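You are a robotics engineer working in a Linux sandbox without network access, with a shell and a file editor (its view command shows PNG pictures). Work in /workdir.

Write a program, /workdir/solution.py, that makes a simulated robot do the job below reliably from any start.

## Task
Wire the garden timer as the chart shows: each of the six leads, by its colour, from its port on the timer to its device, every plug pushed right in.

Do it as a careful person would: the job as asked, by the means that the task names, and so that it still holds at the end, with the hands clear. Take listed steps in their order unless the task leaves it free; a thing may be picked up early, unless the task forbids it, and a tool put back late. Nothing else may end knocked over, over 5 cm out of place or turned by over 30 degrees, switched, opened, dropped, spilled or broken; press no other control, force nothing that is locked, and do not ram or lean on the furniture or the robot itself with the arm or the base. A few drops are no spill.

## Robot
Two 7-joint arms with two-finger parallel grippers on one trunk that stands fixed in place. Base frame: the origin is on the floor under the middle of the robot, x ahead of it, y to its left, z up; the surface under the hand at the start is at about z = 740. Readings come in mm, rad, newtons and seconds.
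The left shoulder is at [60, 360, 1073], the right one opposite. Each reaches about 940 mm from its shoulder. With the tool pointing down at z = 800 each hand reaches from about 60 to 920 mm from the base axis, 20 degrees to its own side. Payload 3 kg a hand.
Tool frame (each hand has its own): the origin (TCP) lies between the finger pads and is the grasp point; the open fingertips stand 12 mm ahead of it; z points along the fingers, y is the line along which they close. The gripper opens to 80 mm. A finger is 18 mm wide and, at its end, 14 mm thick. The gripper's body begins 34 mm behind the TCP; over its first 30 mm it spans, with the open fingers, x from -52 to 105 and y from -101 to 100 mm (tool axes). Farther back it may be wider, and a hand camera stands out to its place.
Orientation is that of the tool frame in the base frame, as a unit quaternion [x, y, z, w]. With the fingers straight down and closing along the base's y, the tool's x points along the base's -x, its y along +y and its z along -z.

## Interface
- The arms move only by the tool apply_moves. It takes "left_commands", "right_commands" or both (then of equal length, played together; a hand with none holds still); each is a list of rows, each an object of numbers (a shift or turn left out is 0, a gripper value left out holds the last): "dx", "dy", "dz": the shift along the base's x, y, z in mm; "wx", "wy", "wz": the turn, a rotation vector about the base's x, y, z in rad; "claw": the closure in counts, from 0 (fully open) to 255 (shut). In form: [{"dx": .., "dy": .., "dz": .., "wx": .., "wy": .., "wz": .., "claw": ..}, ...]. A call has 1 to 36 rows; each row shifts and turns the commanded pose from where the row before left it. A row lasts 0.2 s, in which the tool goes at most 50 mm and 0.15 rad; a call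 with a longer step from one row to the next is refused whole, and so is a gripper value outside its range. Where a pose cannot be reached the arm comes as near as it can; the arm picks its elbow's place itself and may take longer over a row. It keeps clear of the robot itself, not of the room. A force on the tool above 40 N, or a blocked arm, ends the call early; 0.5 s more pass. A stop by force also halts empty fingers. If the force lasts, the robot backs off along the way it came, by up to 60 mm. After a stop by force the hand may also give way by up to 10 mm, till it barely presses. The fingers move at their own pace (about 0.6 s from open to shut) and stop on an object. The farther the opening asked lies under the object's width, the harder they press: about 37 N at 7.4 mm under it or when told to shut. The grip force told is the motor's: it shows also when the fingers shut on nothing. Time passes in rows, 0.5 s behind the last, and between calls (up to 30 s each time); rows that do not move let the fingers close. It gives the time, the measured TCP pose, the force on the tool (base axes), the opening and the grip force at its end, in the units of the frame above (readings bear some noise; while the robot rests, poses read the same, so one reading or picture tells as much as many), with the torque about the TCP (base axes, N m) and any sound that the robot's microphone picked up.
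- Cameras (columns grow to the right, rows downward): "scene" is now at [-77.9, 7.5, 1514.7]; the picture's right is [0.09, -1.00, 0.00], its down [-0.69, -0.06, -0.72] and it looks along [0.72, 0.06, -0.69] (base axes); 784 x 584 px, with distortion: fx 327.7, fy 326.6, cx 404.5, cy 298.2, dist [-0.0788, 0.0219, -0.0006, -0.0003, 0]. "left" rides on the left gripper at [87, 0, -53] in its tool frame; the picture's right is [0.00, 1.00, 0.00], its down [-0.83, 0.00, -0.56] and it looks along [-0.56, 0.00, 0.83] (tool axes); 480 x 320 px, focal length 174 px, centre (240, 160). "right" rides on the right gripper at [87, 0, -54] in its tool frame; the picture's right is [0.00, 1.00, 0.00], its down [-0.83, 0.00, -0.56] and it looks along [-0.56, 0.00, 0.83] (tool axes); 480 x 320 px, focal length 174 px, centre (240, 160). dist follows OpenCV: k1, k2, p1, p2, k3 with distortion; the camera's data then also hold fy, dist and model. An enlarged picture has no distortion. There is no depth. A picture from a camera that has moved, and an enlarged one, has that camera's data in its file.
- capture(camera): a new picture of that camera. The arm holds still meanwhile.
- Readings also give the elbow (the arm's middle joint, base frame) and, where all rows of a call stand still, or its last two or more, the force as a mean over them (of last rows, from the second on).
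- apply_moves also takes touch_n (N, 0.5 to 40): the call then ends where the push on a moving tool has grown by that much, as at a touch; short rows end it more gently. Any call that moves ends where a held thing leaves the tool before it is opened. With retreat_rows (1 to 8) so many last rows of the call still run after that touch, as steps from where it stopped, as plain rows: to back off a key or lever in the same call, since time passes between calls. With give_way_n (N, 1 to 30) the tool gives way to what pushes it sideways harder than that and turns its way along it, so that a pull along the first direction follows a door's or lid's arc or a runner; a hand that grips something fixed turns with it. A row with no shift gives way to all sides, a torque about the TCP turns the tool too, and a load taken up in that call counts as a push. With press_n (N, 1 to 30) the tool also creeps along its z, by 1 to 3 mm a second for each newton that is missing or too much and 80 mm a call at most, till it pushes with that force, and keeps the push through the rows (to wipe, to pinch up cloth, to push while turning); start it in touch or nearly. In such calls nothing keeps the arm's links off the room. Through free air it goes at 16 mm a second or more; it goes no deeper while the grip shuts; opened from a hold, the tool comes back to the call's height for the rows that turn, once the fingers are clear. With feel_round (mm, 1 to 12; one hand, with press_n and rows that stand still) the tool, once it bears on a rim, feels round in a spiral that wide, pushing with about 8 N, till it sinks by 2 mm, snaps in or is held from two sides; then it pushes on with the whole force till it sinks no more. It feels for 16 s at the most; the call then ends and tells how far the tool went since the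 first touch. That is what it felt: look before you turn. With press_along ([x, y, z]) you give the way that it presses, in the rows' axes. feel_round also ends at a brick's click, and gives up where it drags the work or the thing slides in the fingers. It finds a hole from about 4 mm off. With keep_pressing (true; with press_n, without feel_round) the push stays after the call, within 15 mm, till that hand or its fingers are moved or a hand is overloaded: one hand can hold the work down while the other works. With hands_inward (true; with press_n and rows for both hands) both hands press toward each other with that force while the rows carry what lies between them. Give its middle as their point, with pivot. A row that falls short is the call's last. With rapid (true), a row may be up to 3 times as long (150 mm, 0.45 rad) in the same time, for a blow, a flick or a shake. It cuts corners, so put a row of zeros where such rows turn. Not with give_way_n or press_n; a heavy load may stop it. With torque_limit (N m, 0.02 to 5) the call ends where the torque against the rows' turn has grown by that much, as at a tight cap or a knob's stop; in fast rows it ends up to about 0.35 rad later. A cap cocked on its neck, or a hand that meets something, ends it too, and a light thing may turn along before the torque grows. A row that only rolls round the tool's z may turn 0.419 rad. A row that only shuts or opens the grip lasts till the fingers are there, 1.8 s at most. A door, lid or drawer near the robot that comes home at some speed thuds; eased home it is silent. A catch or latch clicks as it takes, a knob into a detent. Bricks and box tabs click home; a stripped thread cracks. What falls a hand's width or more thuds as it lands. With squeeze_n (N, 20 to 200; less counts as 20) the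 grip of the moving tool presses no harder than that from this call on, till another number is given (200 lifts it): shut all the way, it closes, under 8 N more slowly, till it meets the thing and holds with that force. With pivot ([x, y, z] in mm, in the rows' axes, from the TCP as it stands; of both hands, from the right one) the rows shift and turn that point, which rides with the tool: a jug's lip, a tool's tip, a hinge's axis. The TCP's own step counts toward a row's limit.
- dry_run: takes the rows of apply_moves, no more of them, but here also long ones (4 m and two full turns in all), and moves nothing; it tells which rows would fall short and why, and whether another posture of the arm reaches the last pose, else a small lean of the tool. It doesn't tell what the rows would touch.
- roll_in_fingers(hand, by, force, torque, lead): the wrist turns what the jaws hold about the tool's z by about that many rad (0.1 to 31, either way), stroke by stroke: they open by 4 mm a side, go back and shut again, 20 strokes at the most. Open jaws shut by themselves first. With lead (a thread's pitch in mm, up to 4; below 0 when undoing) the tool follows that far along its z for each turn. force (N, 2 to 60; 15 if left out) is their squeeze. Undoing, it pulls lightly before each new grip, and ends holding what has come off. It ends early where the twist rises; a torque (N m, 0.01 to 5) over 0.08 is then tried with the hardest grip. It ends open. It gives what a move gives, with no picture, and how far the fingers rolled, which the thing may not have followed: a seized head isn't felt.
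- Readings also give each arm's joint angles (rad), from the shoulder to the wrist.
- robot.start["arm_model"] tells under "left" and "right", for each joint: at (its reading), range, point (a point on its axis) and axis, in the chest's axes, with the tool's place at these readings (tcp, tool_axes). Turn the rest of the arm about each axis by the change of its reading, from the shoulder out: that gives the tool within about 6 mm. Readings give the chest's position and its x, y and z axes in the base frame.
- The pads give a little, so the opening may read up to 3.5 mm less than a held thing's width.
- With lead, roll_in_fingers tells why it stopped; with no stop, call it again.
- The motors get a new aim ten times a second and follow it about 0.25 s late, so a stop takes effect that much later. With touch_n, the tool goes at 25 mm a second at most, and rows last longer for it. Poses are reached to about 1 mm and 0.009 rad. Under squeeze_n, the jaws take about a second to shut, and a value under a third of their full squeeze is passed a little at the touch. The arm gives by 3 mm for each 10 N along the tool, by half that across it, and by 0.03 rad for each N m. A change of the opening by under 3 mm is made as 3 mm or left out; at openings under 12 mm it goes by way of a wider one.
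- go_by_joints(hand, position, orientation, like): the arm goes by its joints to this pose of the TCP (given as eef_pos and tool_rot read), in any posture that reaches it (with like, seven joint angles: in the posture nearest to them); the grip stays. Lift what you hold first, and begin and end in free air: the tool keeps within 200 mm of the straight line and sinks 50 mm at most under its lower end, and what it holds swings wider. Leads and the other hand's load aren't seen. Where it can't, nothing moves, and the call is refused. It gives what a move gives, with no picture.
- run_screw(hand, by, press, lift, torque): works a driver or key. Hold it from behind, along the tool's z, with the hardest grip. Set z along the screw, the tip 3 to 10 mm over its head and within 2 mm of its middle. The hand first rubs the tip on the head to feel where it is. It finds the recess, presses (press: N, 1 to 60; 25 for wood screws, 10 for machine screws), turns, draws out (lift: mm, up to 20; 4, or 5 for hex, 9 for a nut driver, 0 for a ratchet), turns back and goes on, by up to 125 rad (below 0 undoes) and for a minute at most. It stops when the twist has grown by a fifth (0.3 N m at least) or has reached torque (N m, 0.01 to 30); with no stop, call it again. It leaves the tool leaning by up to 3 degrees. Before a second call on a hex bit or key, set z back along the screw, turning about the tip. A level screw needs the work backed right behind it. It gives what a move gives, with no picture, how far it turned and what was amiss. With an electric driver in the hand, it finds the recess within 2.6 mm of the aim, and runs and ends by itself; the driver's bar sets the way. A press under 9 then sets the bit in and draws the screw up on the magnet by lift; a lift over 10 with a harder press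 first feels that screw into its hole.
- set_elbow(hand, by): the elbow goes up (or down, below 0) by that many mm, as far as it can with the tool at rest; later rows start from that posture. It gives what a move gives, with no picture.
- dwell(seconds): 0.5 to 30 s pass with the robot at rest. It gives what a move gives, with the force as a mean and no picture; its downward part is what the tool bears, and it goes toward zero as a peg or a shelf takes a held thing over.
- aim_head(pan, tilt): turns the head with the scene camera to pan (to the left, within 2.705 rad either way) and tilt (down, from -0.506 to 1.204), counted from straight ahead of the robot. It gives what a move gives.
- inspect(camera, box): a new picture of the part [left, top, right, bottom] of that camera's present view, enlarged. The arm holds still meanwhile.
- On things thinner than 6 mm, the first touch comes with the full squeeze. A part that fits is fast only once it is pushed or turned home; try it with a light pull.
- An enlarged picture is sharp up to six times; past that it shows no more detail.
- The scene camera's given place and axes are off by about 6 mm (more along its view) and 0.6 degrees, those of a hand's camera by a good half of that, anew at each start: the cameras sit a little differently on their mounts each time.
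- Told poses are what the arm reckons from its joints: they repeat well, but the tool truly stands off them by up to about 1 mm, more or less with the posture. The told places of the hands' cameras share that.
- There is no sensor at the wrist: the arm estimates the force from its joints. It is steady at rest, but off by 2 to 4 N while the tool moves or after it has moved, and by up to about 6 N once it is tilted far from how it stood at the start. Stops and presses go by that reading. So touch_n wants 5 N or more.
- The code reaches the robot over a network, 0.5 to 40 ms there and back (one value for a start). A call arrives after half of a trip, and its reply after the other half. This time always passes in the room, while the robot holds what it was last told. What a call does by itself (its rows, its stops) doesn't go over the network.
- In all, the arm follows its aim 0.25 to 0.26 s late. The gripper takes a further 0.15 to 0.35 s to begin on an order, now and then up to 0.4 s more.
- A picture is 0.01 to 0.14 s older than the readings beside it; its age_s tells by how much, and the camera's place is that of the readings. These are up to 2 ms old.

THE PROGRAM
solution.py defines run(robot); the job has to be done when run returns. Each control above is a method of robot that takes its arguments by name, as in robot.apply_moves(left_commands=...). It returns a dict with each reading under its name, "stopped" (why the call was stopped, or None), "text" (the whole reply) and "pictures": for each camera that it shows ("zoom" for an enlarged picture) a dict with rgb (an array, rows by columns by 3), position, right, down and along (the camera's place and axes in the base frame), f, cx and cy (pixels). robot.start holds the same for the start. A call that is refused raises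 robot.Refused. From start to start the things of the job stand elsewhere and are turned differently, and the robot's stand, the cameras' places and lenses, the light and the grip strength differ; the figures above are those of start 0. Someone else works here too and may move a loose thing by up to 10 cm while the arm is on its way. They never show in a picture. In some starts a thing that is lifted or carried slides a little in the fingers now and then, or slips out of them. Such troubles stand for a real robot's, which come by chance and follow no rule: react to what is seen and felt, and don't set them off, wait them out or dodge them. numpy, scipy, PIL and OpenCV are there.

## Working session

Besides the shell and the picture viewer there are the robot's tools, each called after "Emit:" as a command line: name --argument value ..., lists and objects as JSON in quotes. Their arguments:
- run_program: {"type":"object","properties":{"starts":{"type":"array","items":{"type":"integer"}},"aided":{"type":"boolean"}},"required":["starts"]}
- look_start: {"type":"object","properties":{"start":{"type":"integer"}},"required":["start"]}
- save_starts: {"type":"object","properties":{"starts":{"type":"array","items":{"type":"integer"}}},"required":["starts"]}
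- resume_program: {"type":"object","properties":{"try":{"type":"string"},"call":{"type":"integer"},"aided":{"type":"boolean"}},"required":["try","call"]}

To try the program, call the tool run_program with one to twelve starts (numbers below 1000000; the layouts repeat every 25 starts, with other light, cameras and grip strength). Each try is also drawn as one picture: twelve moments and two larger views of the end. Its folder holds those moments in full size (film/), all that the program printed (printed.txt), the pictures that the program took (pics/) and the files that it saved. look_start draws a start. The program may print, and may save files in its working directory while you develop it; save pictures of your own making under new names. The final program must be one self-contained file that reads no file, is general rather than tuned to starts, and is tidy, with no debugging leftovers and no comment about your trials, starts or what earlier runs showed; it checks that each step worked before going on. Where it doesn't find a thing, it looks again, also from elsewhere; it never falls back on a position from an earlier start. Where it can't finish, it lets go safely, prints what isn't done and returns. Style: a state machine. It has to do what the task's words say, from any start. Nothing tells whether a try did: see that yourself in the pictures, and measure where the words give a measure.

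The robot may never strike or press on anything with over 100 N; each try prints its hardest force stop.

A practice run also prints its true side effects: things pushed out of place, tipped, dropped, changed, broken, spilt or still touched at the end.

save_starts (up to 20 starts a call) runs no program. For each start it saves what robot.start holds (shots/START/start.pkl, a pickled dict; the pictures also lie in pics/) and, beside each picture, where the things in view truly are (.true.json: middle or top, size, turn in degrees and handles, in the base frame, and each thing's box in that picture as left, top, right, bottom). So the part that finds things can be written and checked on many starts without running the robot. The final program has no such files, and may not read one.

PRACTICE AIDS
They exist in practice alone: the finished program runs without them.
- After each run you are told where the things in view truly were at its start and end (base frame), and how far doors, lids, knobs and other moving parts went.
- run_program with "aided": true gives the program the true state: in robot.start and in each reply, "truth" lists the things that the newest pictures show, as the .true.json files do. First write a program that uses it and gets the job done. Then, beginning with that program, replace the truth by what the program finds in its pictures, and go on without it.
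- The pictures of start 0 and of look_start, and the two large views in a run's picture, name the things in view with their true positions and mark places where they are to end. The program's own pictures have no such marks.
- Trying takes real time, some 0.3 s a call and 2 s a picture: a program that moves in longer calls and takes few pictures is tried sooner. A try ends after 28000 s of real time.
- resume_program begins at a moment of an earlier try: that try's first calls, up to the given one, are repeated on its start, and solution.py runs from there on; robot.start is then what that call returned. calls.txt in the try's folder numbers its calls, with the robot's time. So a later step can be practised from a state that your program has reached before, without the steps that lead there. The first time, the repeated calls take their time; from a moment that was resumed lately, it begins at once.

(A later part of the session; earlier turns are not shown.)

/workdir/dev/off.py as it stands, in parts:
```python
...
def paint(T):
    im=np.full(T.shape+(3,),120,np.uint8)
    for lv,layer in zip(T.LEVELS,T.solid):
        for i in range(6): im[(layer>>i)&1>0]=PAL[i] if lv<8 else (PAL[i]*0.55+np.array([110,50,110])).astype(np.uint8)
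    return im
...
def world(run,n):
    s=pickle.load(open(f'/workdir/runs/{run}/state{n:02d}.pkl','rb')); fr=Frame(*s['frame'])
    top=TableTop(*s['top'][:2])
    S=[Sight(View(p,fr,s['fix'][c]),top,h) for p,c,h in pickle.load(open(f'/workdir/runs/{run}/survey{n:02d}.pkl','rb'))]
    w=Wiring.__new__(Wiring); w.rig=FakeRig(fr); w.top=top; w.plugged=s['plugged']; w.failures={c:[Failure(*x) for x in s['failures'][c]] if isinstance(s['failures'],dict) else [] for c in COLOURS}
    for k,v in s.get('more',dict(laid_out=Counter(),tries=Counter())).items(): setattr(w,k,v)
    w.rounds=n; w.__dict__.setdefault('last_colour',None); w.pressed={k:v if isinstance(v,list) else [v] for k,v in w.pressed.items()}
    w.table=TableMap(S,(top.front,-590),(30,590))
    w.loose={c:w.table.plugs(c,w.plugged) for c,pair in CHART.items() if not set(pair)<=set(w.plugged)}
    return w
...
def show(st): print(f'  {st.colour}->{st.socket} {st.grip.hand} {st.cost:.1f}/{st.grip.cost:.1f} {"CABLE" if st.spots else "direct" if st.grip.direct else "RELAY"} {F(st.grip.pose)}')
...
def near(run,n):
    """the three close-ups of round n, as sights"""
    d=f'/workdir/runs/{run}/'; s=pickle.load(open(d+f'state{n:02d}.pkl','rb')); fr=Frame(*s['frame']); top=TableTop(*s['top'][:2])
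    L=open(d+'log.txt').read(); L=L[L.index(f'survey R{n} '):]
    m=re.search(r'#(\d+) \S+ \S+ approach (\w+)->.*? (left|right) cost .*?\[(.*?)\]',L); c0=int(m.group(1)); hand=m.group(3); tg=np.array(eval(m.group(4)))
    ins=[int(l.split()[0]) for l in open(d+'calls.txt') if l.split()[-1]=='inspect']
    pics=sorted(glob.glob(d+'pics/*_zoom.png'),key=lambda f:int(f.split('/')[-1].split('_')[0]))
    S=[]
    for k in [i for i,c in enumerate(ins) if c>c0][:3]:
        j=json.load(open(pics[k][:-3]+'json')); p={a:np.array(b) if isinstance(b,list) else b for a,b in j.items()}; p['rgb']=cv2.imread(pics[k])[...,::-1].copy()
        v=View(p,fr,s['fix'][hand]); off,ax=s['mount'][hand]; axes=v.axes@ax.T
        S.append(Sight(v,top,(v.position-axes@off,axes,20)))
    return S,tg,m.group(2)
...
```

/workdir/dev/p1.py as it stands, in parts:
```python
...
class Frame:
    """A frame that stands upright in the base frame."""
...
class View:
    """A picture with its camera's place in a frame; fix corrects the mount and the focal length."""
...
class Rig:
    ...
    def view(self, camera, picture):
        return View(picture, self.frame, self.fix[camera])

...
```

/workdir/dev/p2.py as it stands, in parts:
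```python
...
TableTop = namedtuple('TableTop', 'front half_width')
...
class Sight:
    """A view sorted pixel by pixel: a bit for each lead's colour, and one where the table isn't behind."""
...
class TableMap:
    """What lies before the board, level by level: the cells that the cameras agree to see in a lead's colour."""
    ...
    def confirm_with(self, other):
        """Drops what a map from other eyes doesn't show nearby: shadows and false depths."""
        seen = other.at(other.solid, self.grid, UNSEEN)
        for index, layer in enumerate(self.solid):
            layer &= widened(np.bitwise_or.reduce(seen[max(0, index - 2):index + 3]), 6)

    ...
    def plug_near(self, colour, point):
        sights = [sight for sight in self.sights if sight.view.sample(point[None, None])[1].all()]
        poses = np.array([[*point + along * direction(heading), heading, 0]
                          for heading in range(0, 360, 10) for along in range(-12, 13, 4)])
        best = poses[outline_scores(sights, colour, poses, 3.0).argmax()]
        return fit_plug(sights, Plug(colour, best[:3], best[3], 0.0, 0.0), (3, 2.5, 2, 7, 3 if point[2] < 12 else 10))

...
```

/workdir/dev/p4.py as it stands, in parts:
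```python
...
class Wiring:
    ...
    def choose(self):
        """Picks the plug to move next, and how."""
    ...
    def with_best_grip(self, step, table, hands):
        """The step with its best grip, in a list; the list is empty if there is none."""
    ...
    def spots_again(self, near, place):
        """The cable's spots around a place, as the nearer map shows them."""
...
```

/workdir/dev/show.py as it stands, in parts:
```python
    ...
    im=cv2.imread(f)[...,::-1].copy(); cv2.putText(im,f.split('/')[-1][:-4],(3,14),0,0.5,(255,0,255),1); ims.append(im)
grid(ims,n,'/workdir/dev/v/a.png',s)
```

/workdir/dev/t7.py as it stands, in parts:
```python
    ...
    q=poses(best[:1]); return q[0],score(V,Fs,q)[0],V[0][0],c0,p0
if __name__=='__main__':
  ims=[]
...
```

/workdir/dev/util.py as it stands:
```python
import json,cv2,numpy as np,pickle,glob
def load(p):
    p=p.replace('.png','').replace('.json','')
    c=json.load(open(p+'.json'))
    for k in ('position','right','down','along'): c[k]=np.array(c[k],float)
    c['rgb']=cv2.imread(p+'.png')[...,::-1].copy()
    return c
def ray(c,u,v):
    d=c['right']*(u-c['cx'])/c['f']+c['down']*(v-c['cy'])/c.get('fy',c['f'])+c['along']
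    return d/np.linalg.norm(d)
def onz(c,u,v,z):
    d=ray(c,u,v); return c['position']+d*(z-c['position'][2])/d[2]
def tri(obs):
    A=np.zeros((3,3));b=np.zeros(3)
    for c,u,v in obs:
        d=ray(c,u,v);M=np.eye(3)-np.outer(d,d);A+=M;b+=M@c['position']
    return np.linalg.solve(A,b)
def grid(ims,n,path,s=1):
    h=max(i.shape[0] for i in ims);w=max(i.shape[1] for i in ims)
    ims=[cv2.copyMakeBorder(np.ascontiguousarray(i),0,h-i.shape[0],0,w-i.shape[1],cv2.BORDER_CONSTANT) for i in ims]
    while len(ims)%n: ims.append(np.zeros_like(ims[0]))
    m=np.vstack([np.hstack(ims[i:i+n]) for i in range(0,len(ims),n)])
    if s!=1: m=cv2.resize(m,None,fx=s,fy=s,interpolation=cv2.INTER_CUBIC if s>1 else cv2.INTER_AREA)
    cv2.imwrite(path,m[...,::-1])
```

```bash
cd /workdir/dev; sed -n '/survey R5 /,/survey R8 /p' ../runs/028_start10/log.txt | cut -c1-170; python - <<'E'
from util import *
ims=[]
for r,ns in (('028_start10',(1,5,8,11)),('028_start11',(12,13,14,15,19,20))):
  for n in ns:
    im=cv2.imread(f'/workdir/runs/{r}/top{n:02d}.jpg')[...,::-1].copy()[:,0:900]; im=np.ascontiguousarray(im); cv2.putText(im,r[-2:]+' '+str(n),(3,14),0,0.6,(255,0,255),2); ims.append(im)
grid(ims,2,'/workdir/dev/v/a.png',0.8)
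E
```

```text
#172 t218 9s survey R5 in 2 yel325:1.00/-1.7 yel54:1.00/-1.5 | gre(-120,-171,6 h89 0.83) gre(-135,-92,6 h90 0.81) red(-63,24,6 h-75 0.82) red(-49,96,6 h-75 0.78) blu(-168
#184 t218 0s choose red->None left cost 8.9/3.9 BEND [-95.8, 287.0, 14.0, -38.7, 16.0, 0.0] cover gre<bla3 red<yel3 whi<yel1 bla<gre1 
#184 t226 5s approach red->None left cost 14.3/5.4 BEND [-95.5, 287.4, 14.0, -38.7, 16.0, 0.0] 
#190 t234 11s take [-95.2, 286.9, 15.2, -38.8, 16.1, -0.3] gap 1.8 F [-0.5, 0.4, 1.8]  
#194 t240 16s draw_out [-110.4, 374.5, 80.0, -39.4, 16.5, -0.3] gap 1.6 F [3.7, -3.2, -2.0]  !!! the red lead was held up
#195 t244 11s recover  
#197 t258 27s let_go  
#199 t261 4s survey  !!! an arm was held up on its way
#200 t269 13s slip_free [-109.5, 363.7, 89.8, -41.8, 16.5, -0.9] gap 79.3 F [1.4, -6.8, -1.5]  
#203 t271 4s survey  !!! an arm was held up on its way
#204 t271 0s recover  
#204 t286 16s survey R8 in 2 yel325:0.92/-2.1 yel54:0.85/-2.2 | gre(-120,-171,6 h89 0.95) gre(-135,-92,6 h90 0.77) red(-86,124,6 h-80 0.97) red(-62,187,6 h-76 0.88) blu(-
```

View /workdir/dev/v/a.png

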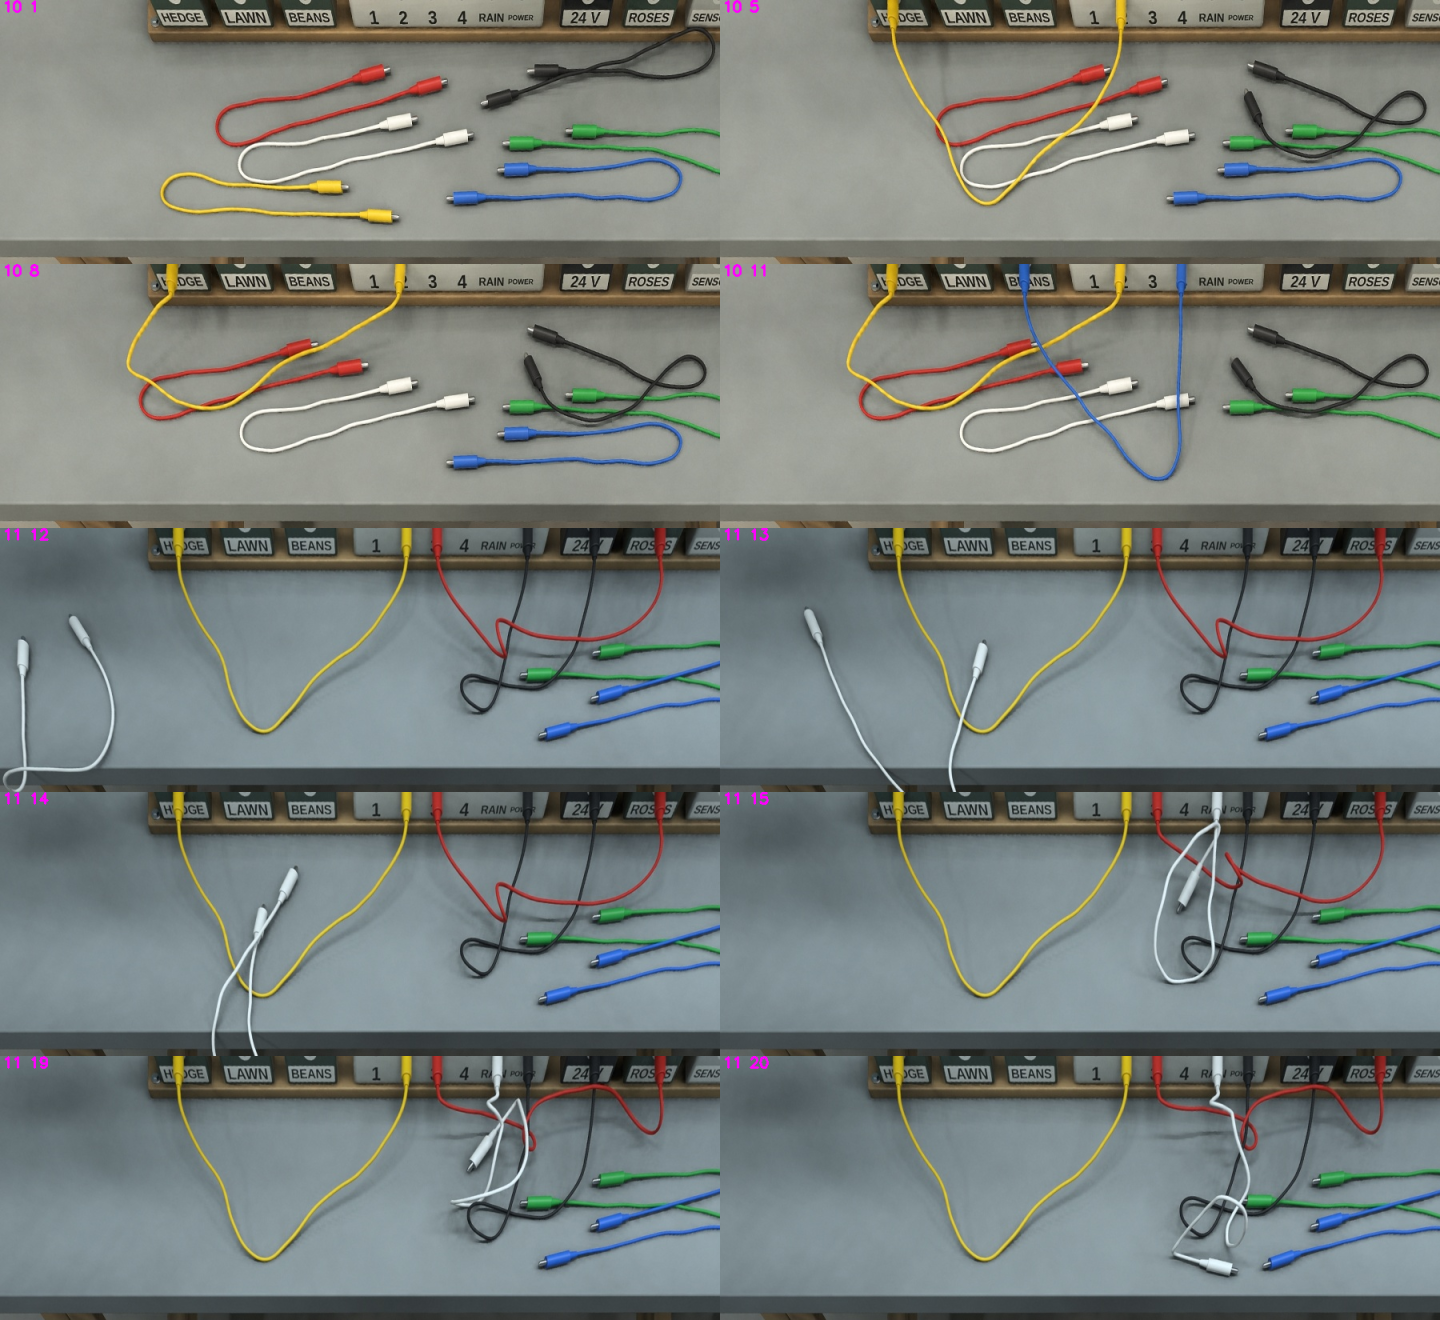

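```bash
cd /workdir/dev; cat > t12.py <<'E'
from off import *
import off
def near2(run,n):
    d=f'/workdir/runs/{run}/'; s=pickle.load(open(d+f'state{n:02d}.pkl','rb')); fr=Frame(*s['frame']); top=TableTop(*s['top'][:2])
    L=open(d+'log.txt').read(); L=L[L.index(f'survey R{n} '):]
    m=re.search(r'#(\d+) \S+ \S+ choose (\w+)->.*? (left|right) cost .*?\[(.*?)\]',L); c0=int(m.group(1)); hand=m.group(3); tg=np.array(eval(m.group(4)))
    ins=[int(l.split()[0]) for l in open(d+'calls.txt') if l.split()[-1]=='inspect']
    pics=sorted(glob.glob(d+'pics/*_zoom.png'),key=lambda f:int(f.split('/')[-1].split('_')[0]))
    S=[]
    for k in [i for i,c in enumerate(ins) if c>c0][:3]:
        j=json.load(open(pics[k][:-3]+'json')); p={a:np.array(b) if isinstance(b,list) else b for a,b in j.items()}; p['rgb']=cv2.imread(pics[k])[...,::-1].copy()
        v=View(p,fr,s['fix'][hand]); o,ax=s['mount'][hand]; axes=v.axes@ax.T
        S.append(Sight(v,top,(v.position-axes@o,axes,14)))
    return S,tg,m.group(2),hand
if __name__=='__main__':
  ims=[]
  for a in sys.argv[1:]:
    run,n=a.split(':'); n=int(n); w=world(run,n); S,tg,c,hand=near2(run,n)
    w.blind_rounds=0; w.choose(); show(w.step)
    N=TableMap(S,tg[:2]-65,tg[:2]+65); N.confirm_with(w.table); st=w.step
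    try:
        if st.spots: st=st._replace(spots=w.spots_again(N,tg[:3]*[1,1,0])); print('   spots',len(st.spots))
        else: st=st._replace(plug=N.plug_near(c,st.plug.centre)); print(st.plug)
        for s in w.with_best_grip(st,N,[hand]): show(s)
    except Setback as e: print(e)
    ims+=[s.view.rgb for s in S]+[np.pad(cv2.resize(paint(N)[::-1,::-1],(320,320),interpolation=0),((0,0),(0,160),(0,0)))]
  grid(ims,4,'v/a.png',0.7)
E
python t12.py 018_start3:1 018_start3:12 028_start10:10 028_start11:23 018_start3:21
```

```text
  green->None right 7.0/2.0 CABLE [-70.3, -398.2, 12.0, 154.1, 0.0, 0.0]
   spots 32
  green->None right 8.9/1.9 CABLE [-61.2, -400.6, 12.0, 4.1, 0.0, 0.0]
  white->None left 7.4/2.4 CABLE [-83.6, 419.9, 12.0, -121.4, 0.0, 0.0]
   spots 15
  white->None left 9.8/2.4 CABLE [-55.8, 434.4, 12.0, -7.4, 0.0, 0.0]
  red->None left 8.5/3.5 CABLE [-134.2, 386.4, 12.0, 19.5, 0.0, 0.0]
   spots 29
  red->None left 13.8/5.4 CABLE [-141.7, 379.9, 12.0, -130.5, 0.0, 0.0]
  blue->None right 8.2/3.2 CABLE [-128.6, -399.6, 12.0, 37.1, 0.0, 0.0]
   spots 30
  blue->None right 14.4/6.2 CABLE [-137.1, -404.8, 12.0, 7.1, 0.0, 0.0]
  green->None right 7.5/2.5 CABLE [-50.3, -398.3, 12.0, 16.2, 0.0, 0.0]
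   spots 30
  green->None right 9.9/2.4 CABLE [-49.9, -399.7, 12.0, 16.2, 0.0, 0.0]
```

View /workdir/dev/v/a.png

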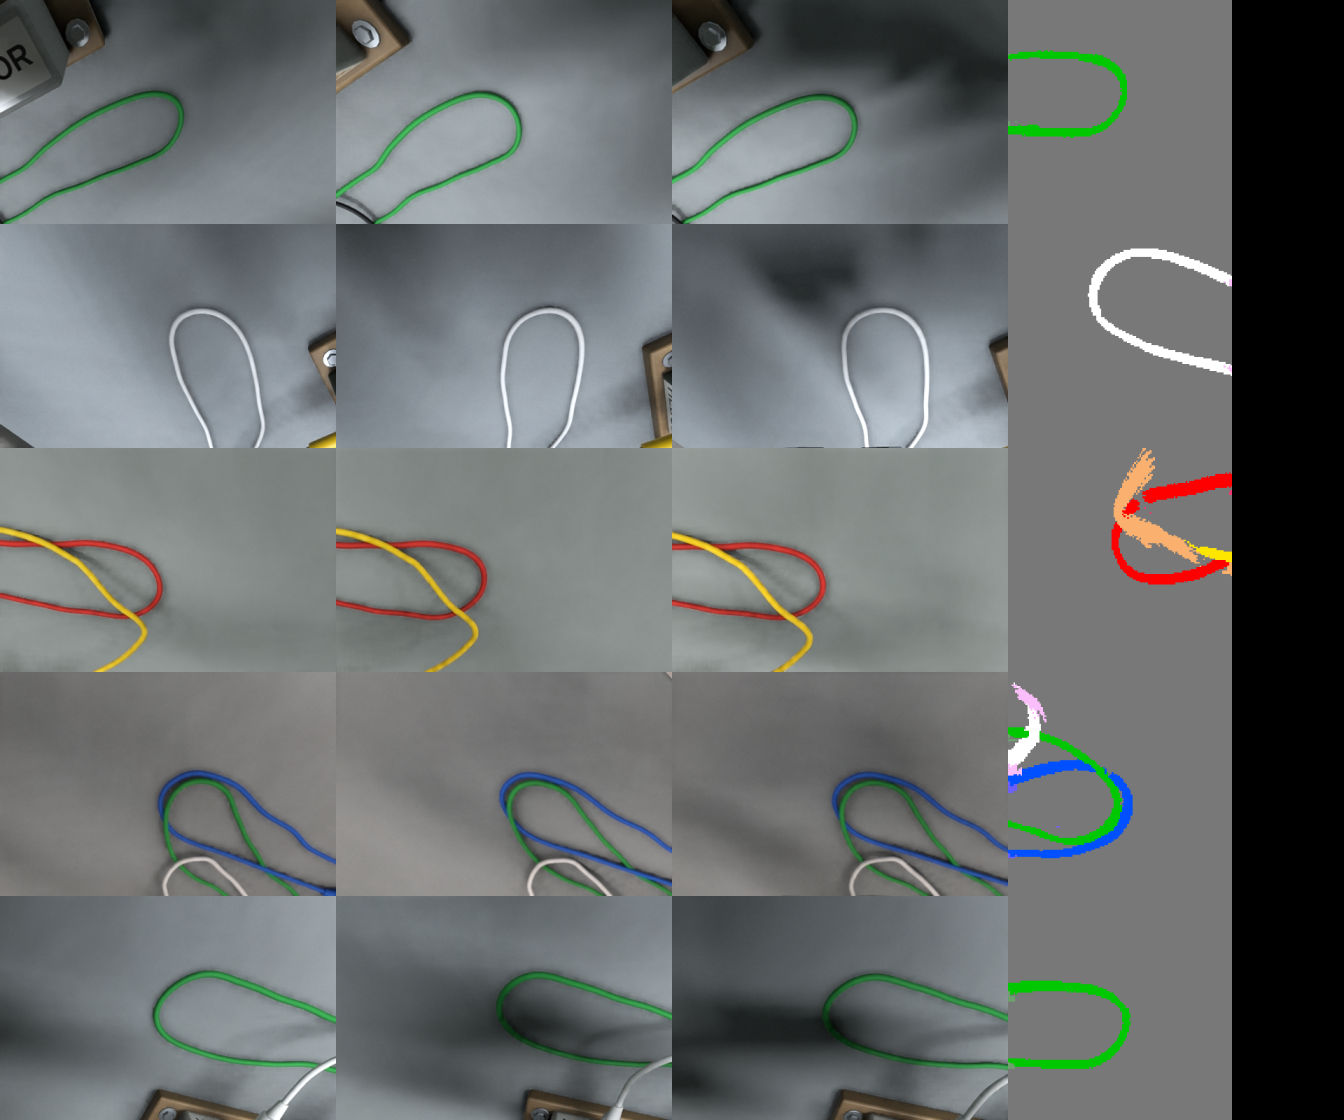

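```bash
cd /workdir/dev && wc -l p1.py p2.py p3.py p4.py hook.py && cat p1.py
```

```text
  387 p1.py
  370 p2.py
  214 p3.py
  549 p4.py
  126 hook.py
 1646 total
"""Wire the garden timer: plug both ends of the six leads into the sockets that the chart names.

All work is done in the board's frame: its origin lies on the table under the middle of the
timer's front, x points into the sockets, y runs along them to the left, z is up. Units: mm, degrees.
"""
import contextlib
import itertools
from collections import Counter, namedtuple

import cv2
import numpy as np
from scipy.optimize import least_squares
from scipy.spatial.transform import Rotation

# The board: each socket's place along its front, and the chart.
SOCKETS = {'HEDGE': 325, 'LAWN': 247, 'BEANS': 169, 'ZONE 1': 90, 'ZONE 2': 54, 'ZONE 3': 18,
           'ZONE 4': -18, 'RAIN': -54, 'POWER': -90, '24 V': -169, 'ROSES': -247, 'SENSOR': -325}
CHART = {'green': ('ZONE 1', 'LAWN'), 'yellow': ('ZONE 2', 'HEDGE'), 'red': ('ZONE 3', 'ROSES'),
         'blue': ('ZONE 4', 'BEANS'), 'white': ('RAIN', 'SENSOR'), 'black': ('POWER', '24 V')}
COLOURS = list(CHART)
COLOUR_OF = {socket: colour for colour, pair in CHART.items() for socket in pair}
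SOCKET_Z = 48.0
HOLES = np.array([[0.0, y, SOCKET_Z] for y in SOCKETS.values()])

# A plug, measured along its axis from the middle of its body.
RADIUS, HALF_BODY, PIN_END, TAIL_END = 6.0, 15.5, 24.0, -26.0
CABLE_LENGTH = 460.0

# The robot.
TABLE_Z = 740.0
SIDE = {'left': 1, 'right': -1}
OTHER = {'left': 'right', 'right': 'left'}
SHOULDER = np.array([60.0, 360.0, 1073.0])
PARK = np.array([450.0, 470.0, 1000.0])
ELBOW_OUT = [-0.5, 0.55, 0.8, 1.56, -0.35, 1.3, 0.3]  # joint angles that keep an arm out of the head's view
TOOL_DOWN = np.diag([-1.0, 1.0, -1.0])
ROW_MM, ROW_RAD, MAX_ROWS = 45.0, 0.14, 36
STIFFNESS = 3.3  # N for each mm that the arm gives


class Setback(Exception):
    """A step did not work; the text says what was seen or felt."""


class Stuck(Setback):
    """An empty hand was stopped by a force."""


# ---------------------------------------------------------------- geometry

def unit(v):
    return v / np.linalg.norm(v)


def wrap(angle):
    return (angle + 180.0) % 360.0 - 180.0


def bearing(way):
    return np.degrees(np.arctan2(way[1], way[0]))


def direction(heading, pitch=0.0):
    heading, pitch = np.radians(heading), np.radians(pitch)
    return np.array([np.cos(heading) * np.cos(pitch), np.sin(heading) * np.cos(pitch), np.sin(pitch)])


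def tool_axes(yaw, tilt=0.0, roll=0.0):
    """Fingers down and the camera behind; tilt points the fingers ahead, roll to the left."""
    return Rotation.from_euler('ZXY', np.transpose([yaw, roll, -tilt]), degrees=True).as_matrix() @ TOOL_DOWN


def pose(point, yaw=0.0, tilt=0.0, roll=0.0):
    return np.array([*point, yaw, tilt, roll], float)


def shifted(target, by):
    return target + [*by, 0, 0, 0]


def raised(target, by):
    return shifted(target, (0, 0, by))


def backed_off(target, by):
    """A pose farther up the way that the fingers come down: upright, but for their roll."""
    return shifted(target, -by * tool_axes(target[3], 0, target[5])[:, 2])


def partner(socket):
    """The socket at the other end of the same lead."""
    first, second = CHART[COLOUR_OF[socket]]
    return second if socket == first else first


def seat(socket, out=0.0):
    """The middle of a plug that stands so far out of its socket."""
    return np.array([-HALF_BODY - out, SOCKETS[socket], SOCKET_Z])


def fixed_height(points, plugged):
    """The height of the board, of what stands on it and of the plugs in it, with a margin all round."""
    x, y = points[..., 0], points[..., 1]
    devices = np.where(x > 56, 114, np.interp(x, (28, 56), (63, 88)))
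    timer = np.where(x > 50, 78, 63)
    height = np.where(x > -3, np.where(np.abs(y) < 125, timer, devices), np.where(x > -12, 12, -1.0))
    height = np.minimum(height, np.where(np.abs(y) < 364, np.inf, np.where(np.abs(y) < 380, 16, -1.0)))
    for socket in plugged:
        over_plug = (x > -45) & (np.abs(y - SOCKETS[socket]) < 8.5)
        height = np.maximum(height, np.where(over_plug, SOCKET_Z + RADIUS + 1, -1.0))
    return height


def box_corners(xs, ys, zs):
    return np.array(list(itertools.product(xs, ys, zs)), float)


def disc(radius):
    return cv2.getStructuringElement(cv2.MORPH_ELLIPSE, (2 * radius + 1, 2 * radius + 1))


class Frame:
    """A frame that stands upright in the base frame."""

    def __init__(self, origin=(0.0, 0.0, TABLE_Z), yaw=0.0):
        self.origin, self.yaw = np.array(origin, float), yaw
        self.axes = Rotation.from_euler('z', yaw, degrees=True).as_matrix()

    def from_base(self, points):
        return (points - self.origin) @ self.axes

    def to_base(self, points):
        return points @ self.axes.T + self.origin


class View:
    """A picture with its camera's place in a frame; fix corrects the mount and the focal length."""

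    def __init__(self, picture, frame, fix):
        told = np.column_stack([picture['right'], picture['down'], picture['along']])
        self.picture, self.rgb = picture, picture['rgb']
        self.position = frame.from_base(picture['position'] + told @ fix[:3])
        self.axes = frame.axes.T @ told @ Rotation.from_rotvec(fix[3:6]).as_matrix()
        self.f = picture['f'] * (1 + fix[6])
        self.centre = np.array([picture['cx'], picture['cy']]) - 0.5
        self.size = np.array(self.rgb.shape[1::-1])

    def depth(self, points):
        return (points - self.position) @ self.axes[:, 2]

    def project(self, points):
        local = (points - self.position) @ self.axes
        return self.centre + self.f * local[..., :2] / np.maximum(local[..., 2:], 1.0)

    def sample(self, points, image=None):
        """The picture's values at a grid of points, and which of the points it shows."""
        uv = np.clip(self.project(points), -10, 5000).astype(np.float32)
        shown = np.all((uv >= 0) & (uv <= self.size - 1), axis=-1)
        image = self.rgb if image is None else image
        return cv2.remap(image, uv, None, cv2.INTER_LINEAR, borderMode=cv2.BORDER_REPLICATE), shown


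def plane(xs, ys, zs):
    """A grid of points; one of the three coordinates is a single number."""
    return np.stack(np.meshgrid(xs, ys, zs, indexing='ij'), axis=-1).squeeze().astype(np.float32)


# ---------------------------------------------------------------- the robot

class Rig:
    """Moves, readings and pictures, all in the present frame."""

    def __init__(self, robot):
        self.robot, self.reading, self.frame = robot, robot.start, Frame()
        self.fix = {camera: np.zeros(7) for camera in ('scene', *SIDE)}
        self.yaw = dict.fromkeys(SIDE, 0.0)
        self.lens = dict(robot.start['pictures'])
        self.mount = {}
        for hand in SIDE:
            view = self.view(hand, self.lens[hand])
            tcp, axes = self.tool(hand)
            self.mount[hand] = (view.position - tcp) @ axes, axes.T @ view.axes

    def tool(self, hand):
        axes = self.frame.axes.T @ Rotation.from_quat(self.reading[hand + '_tool_rot']).as_matrix()
        return self.frame.from_base(np.array(self.reading[hand + '_eef_pos'])), axes

    def pose(self, hand):
        tcp, axes = self.tool(hand)
        yaw, roll, lean = Rotation.from_matrix(axes @ TOOL_DOWN).as_euler('ZXY', degrees=True)
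        return pose(tcp, self.yaw[hand] + wrap(yaw - self.yaw[hand]), -lean, roll)

    def force(self, hand):
        return np.array(self.reading[hand + '_contact_force']) @ self.frame.axes

    def gap(self, hand):
        return self.reading[hand + '_finger_gap']

    def shoulder(self, hand):
        return self.frame.from_base(SHOULDER * [1, SIDE[hand], 1])

    def parked(self, hand):
        return pose(self.frame.from_base(PARK * [1, SIDE[hand], 1]))

    def row(self, shift=(0, 0, 0), turn=(0, 0, 0)):
        values = np.concatenate([self.frame.axes @ shift, self.frame.axes @ turn])
        return dict(zip(('dx', 'dy', 'dz', 'wx', 'wy', 'wz'), map(float, values)))

    def rows_through(self, hand, targets, step):
        rows, last = [], self.pose(hand)
        for target in targets:
            change = target - last
            count = max(np.linalg.norm(change[:3]) / step, np.radians(np.abs(change[3:]).sum()) / ROW_RAD)
            count = max(1, int(np.ceil(count)))
            for stage in np.linspace(last, target, count + 1)[1:]:
                turn = Rotation.from_matrix(tool_axes(*stage[3:]) @ tool_axes(*last[3:]).T).as_rotvec()
                rows.append(self.row(stage[:3] - last[:3], turn))
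                last = stage
        return rows

    def play(self, rows, **options):
        """Plays the rows of one or both hands; tells why the arms stopped early, if they did."""
        length = max(map(len, rows.values()))
        rows = {hand: own + [self.row()] * (length - len(own)) for hand, own in rows.items()}
        for first in range(0, length, MAX_ROWS):
            part = {hand + '_commands': own[first:first + MAX_ROWS] for hand, own in rows.items()}
            self.reading = self.robot.apply_moves(**part, **options)
            for hand in rows:
                turned = sum(row['wz'] for row in part[hand + '_commands'])
                self.yaw[hand] += np.degrees(turned) / 2
                self.yaw[hand] = self.pose(hand)[3]
            if self.reading['stopped']:
                break
        return self.reading['stopped']

    def move(self, hand, *targets, gap=None, step=ROW_MM, **options):
        """Takes one hand through the poses, with the fingers going to the gap if one is given."""
        rows = self.rows_through(hand, targets, step) + [self.row()]
        if gap is not None:
            rows[0]['claw'] = claw_for(gap)
        return self.play({hand: rows}, **options)

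    def move_both(self, ways, gap=None, **options):
        rows = {hand: self.rows_through(hand, way, ROW_MM) + [self.row()] for hand, way in ways.items()}
        if gap is not None:
            for own in rows.values():
                own[0]['claw'] = claw_for(gap)
        if self.play(rows, **options):
            raise Stuck('an arm was held up on its way')

    def shift(self, hand, by, step, rest=1, **options):
        """Moves the commanded place, which under load differs from the measured one."""
        count = max(1, int(np.ceil(np.linalg.norm(by) / step)))
        return self.play({hand: [self.row(np.array(by) / count)] * count + [self.row()] * rest}, **options)

    def miss(self, hand, target):
        """How far the hand is from a pose; a degree counts like a millimetre."""
        return np.linalg.norm(self.pose(hand) - target)

    def spread_elbow(self, hand):
        if SIDE[hand] * self.reading[hand + '_elbow'][1] < SHOULDER[1] - 20:
            place, turn = ([float(part) for part in self.reading[hand + name]] for name in ('_eef_pos', '_tool_rot'))
            with contextlib.suppress(self.robot.Refused):
                self.reading = self.robot.go_by_joints(hand=hand, position=place, orientation=turn, like=ELBOW_OUT)

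    def set_gap(self, hand, gap):
        self.play({hand: [dict(self.row(), claw=claw_for(gap))]})

    def view(self, camera, picture):
        return View(picture, self.frame, self.fix[camera])

    def aim_head(self, pan, tilt):
        self.reading = self.robot.aim_head(pan=float(pan), tilt=float(tilt))
        self.lens['scene'] = self.robot.capture(camera='scene')['pictures']['scene']

    def look(self, camera, points):
        """An enlarged picture of the part of the camera's view that holds these points."""
        lens = self.view(camera, self.lens[camera])
        if camera in SIDE:
            tcp, axes = self.tool(camera)
            lens.position, lens.axes = tcp + axes @ self.mount[camera][0], axes @ self.mount[camera][1]
        rays = (lens.project(np.array(points, float)) - lens.centre) / lens.f
        k1, k2 = self.lens[camera].get('dist', (0, 0))[:2]
        spread = np.minimum((rays ** 2).sum(axis=1, keepdims=True), 2.0)
        uv = np.clip(lens.centre + lens.f * rays * (1 + k1 * spread + k2 * spread ** 2), 0, lens.size)
        size = lens.size * np.clip((np.ptp(uv, axis=0) / lens.size).max(), 1 / 6, 1)
        corner = np.clip((uv.min(axis=0) + uv.max(axis=0) - size) / 2, 0, lens.size - size)
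        box = [int(round(v)) for v in (*corner, *(corner + size))]
        return self.view(camera, self.robot.inspect(camera=camera, box=box)['pictures']['zoom'])


def claw_for(gap):
    return int(round(255 * (1 - gap / 80.0)))


# ---------------------------------------------------------------- finding the board

def dark_dots(view, xs, ys):
    """Places at the sockets' height where the picture shows a small dark dot on a light ground."""
    grid = plane(xs, ys, SOCKET_Z)
    rgb, shown = view.sample(grid)
    grey = cv2.GaussianBlur(rgb.astype(np.float32).mean(axis=2), (0, 0), 1.0)
    ring = np.zeros((15, 15), np.uint8)
    cv2.ellipse(ring, (7, 7), (6, 7), 0, 0, 360, 1)
    contrast = 1 - grey / (cv2.erode(grey, ring) + 1)
    peaks = (contrast > 0.3) & (contrast == cv2.dilate(contrast, disc(4))) & shown
    return grid[peaks][:, :2]


def match_board(dots):
    """The board's frame, from the row of dots that is spaced like its sockets."""
    best, best_count = None, 8
    span = SOCKETS['ZONE 1'] - SOCKETS['POWER']
    for left, right in itertools.permutations(dots, 2):
        along = (left - right) / span
        if abs(np.linalg.norm(along) - 1) < 0.04 and along[1] > 0.8:
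            expected = (left + right) / 2 + HOLES[:, 1:2] * along
            count = (np.linalg.norm(expected[:, None] - dots, axis=2).min(axis=1) < 5).sum()
            if count > best_count:
                best_count = count
                best = Frame([*(left + right) / 2, TABLE_Z], np.degrees(np.arctan2(-along[0], along[1])))
    if best is None:
        raise Setback("the sockets aren't seen")
    return best


def recentred(frame, views):
    """The board's frame, shifted to where most of the dark dots in these views fall on sockets."""
    dots = np.vstack([dark_dots(view, np.arange(-60.0, 61.0), np.arange(-390.0, 391.0)) for view in views])
    shifts = (dots[:, None] - HOLES[:, :2]).reshape(-1, 2)
    shifts = shifts[np.abs(shifts).max(axis=1) < 50]
    agreeing = max(np.linalg.norm(shifts[:, None] - shifts, axis=2) < 7, key=np.sum, default=np.zeros(0, bool))
    if agreeing.sum() < 7:
        raise Setback("the hands don't see the sockets")
    return Frame(frame.to_base(np.append(shifts[agreeing].mean(axis=0), 0)), frame.yaw)


def find_holes(view, doubt):
    """The pixels of the sockets that a view shows; doubt is how far off they may be, sideways and in height."""
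    pitch, rim = 0.25, 24
    radii = np.hypot(*np.mgrid[-rim:rim + 1, -rim:rim + 1]) * pitch
    dot, within = np.clip(radii - 2.7, 0, 1).astype(np.float32), (radii < 6).astype(np.float32)
    ys, zs = (np.arange(-reach / pitch - rim, reach / pitch + rim + 1) * pitch for reach in doubt)
    grey = view.rgb.astype(np.float32).mean(axis=2)
    likeness = {}
    for index, hole in enumerate(HOLES):
        patch, shown = view.sample(hole + plane(0, ys, zs), grey)
        if shown.mean() > 0.4 and view.f / view.depth(hole) > 1.0:
            match = np.nan_to_num(cv2.matchTemplate(patch, dot, cv2.TM_CCOEFF_NORMED, mask=within), posinf=0)
            whole = cv2.erode(shown.astype(np.uint8), np.ones(dot.shape, np.uint8))[rim:-rim, rim:-rim]
            likeness[index] = np.clip(match, 0, 1) * whole
    if not likeness:
        return []
    ys, zs = ys[rim:-rim], zs[rim:-rim]
    votes = sum(cv2.dilate(match, disc(10)) ** 6 for match in likeness.values())
    common = np.unravel_index(cv2.GaussianBlur(votes, (0, 0), 4).argmax(), votes.shape)
    near = np.hypot(ys[:, None] - ys[common[0]], zs - zs[common[1]]) < 5
    found = []
    for index, match in likeness.items():
        row, column = np.unravel_index((match * near).argmax(), match.shape)
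        if match[row, column] > 0.88:
            found.append((index, view.project(HOLES[index] + [0, ys[row], zs[column]])))
    return found


def adjust(rig, sightings):
    """Fits the board's place and all cameras' errors to the sightings of sockets; tells if the fit is sound."""
    cameras = list(rig.fix)
    spread = np.concatenate([[6, 6, 12, .012, .012, .012, .01] if c == 'scene' else [4, 4, 6, .006, .006, .006, .01]
                             for c in cameras])

    def unpack(values):
        return Frame(values[:3], values[3]), dict(zip(cameras, (values[4:] * spread).reshape(-1, 7)))

    def misses(values):
        frame, fix = unpack(values)
        parts = []
        for camera, picture, found in (sighting for sighting in sightings if sighting[2]):
            view, holes = View(picture, frame, fix[camera]), HOLES[[index for index, _ in found]]
            parts.append(((view.project(holes) - [uv for _, uv in found]) * view.depth(holes)[:, None] / view.f).ravel())
        return np.concatenate(parts)

    first = np.concatenate([rig.frame.origin, [rig.frame.yaw], np.zeros(len(spread))])
    fit = least_squares(lambda v: np.concatenate([misses(v) / 0.5, v[4:], [v[2] - TABLE_Z]]), first,
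                        loss='soft_l1', x_scale='jac')
    rig.frame, rig.fix = unpack(fit.x)
    return np.median(np.abs(misses(fit.x))) < 0.5 and np.abs(fit.x[4:]).max() < 4
```

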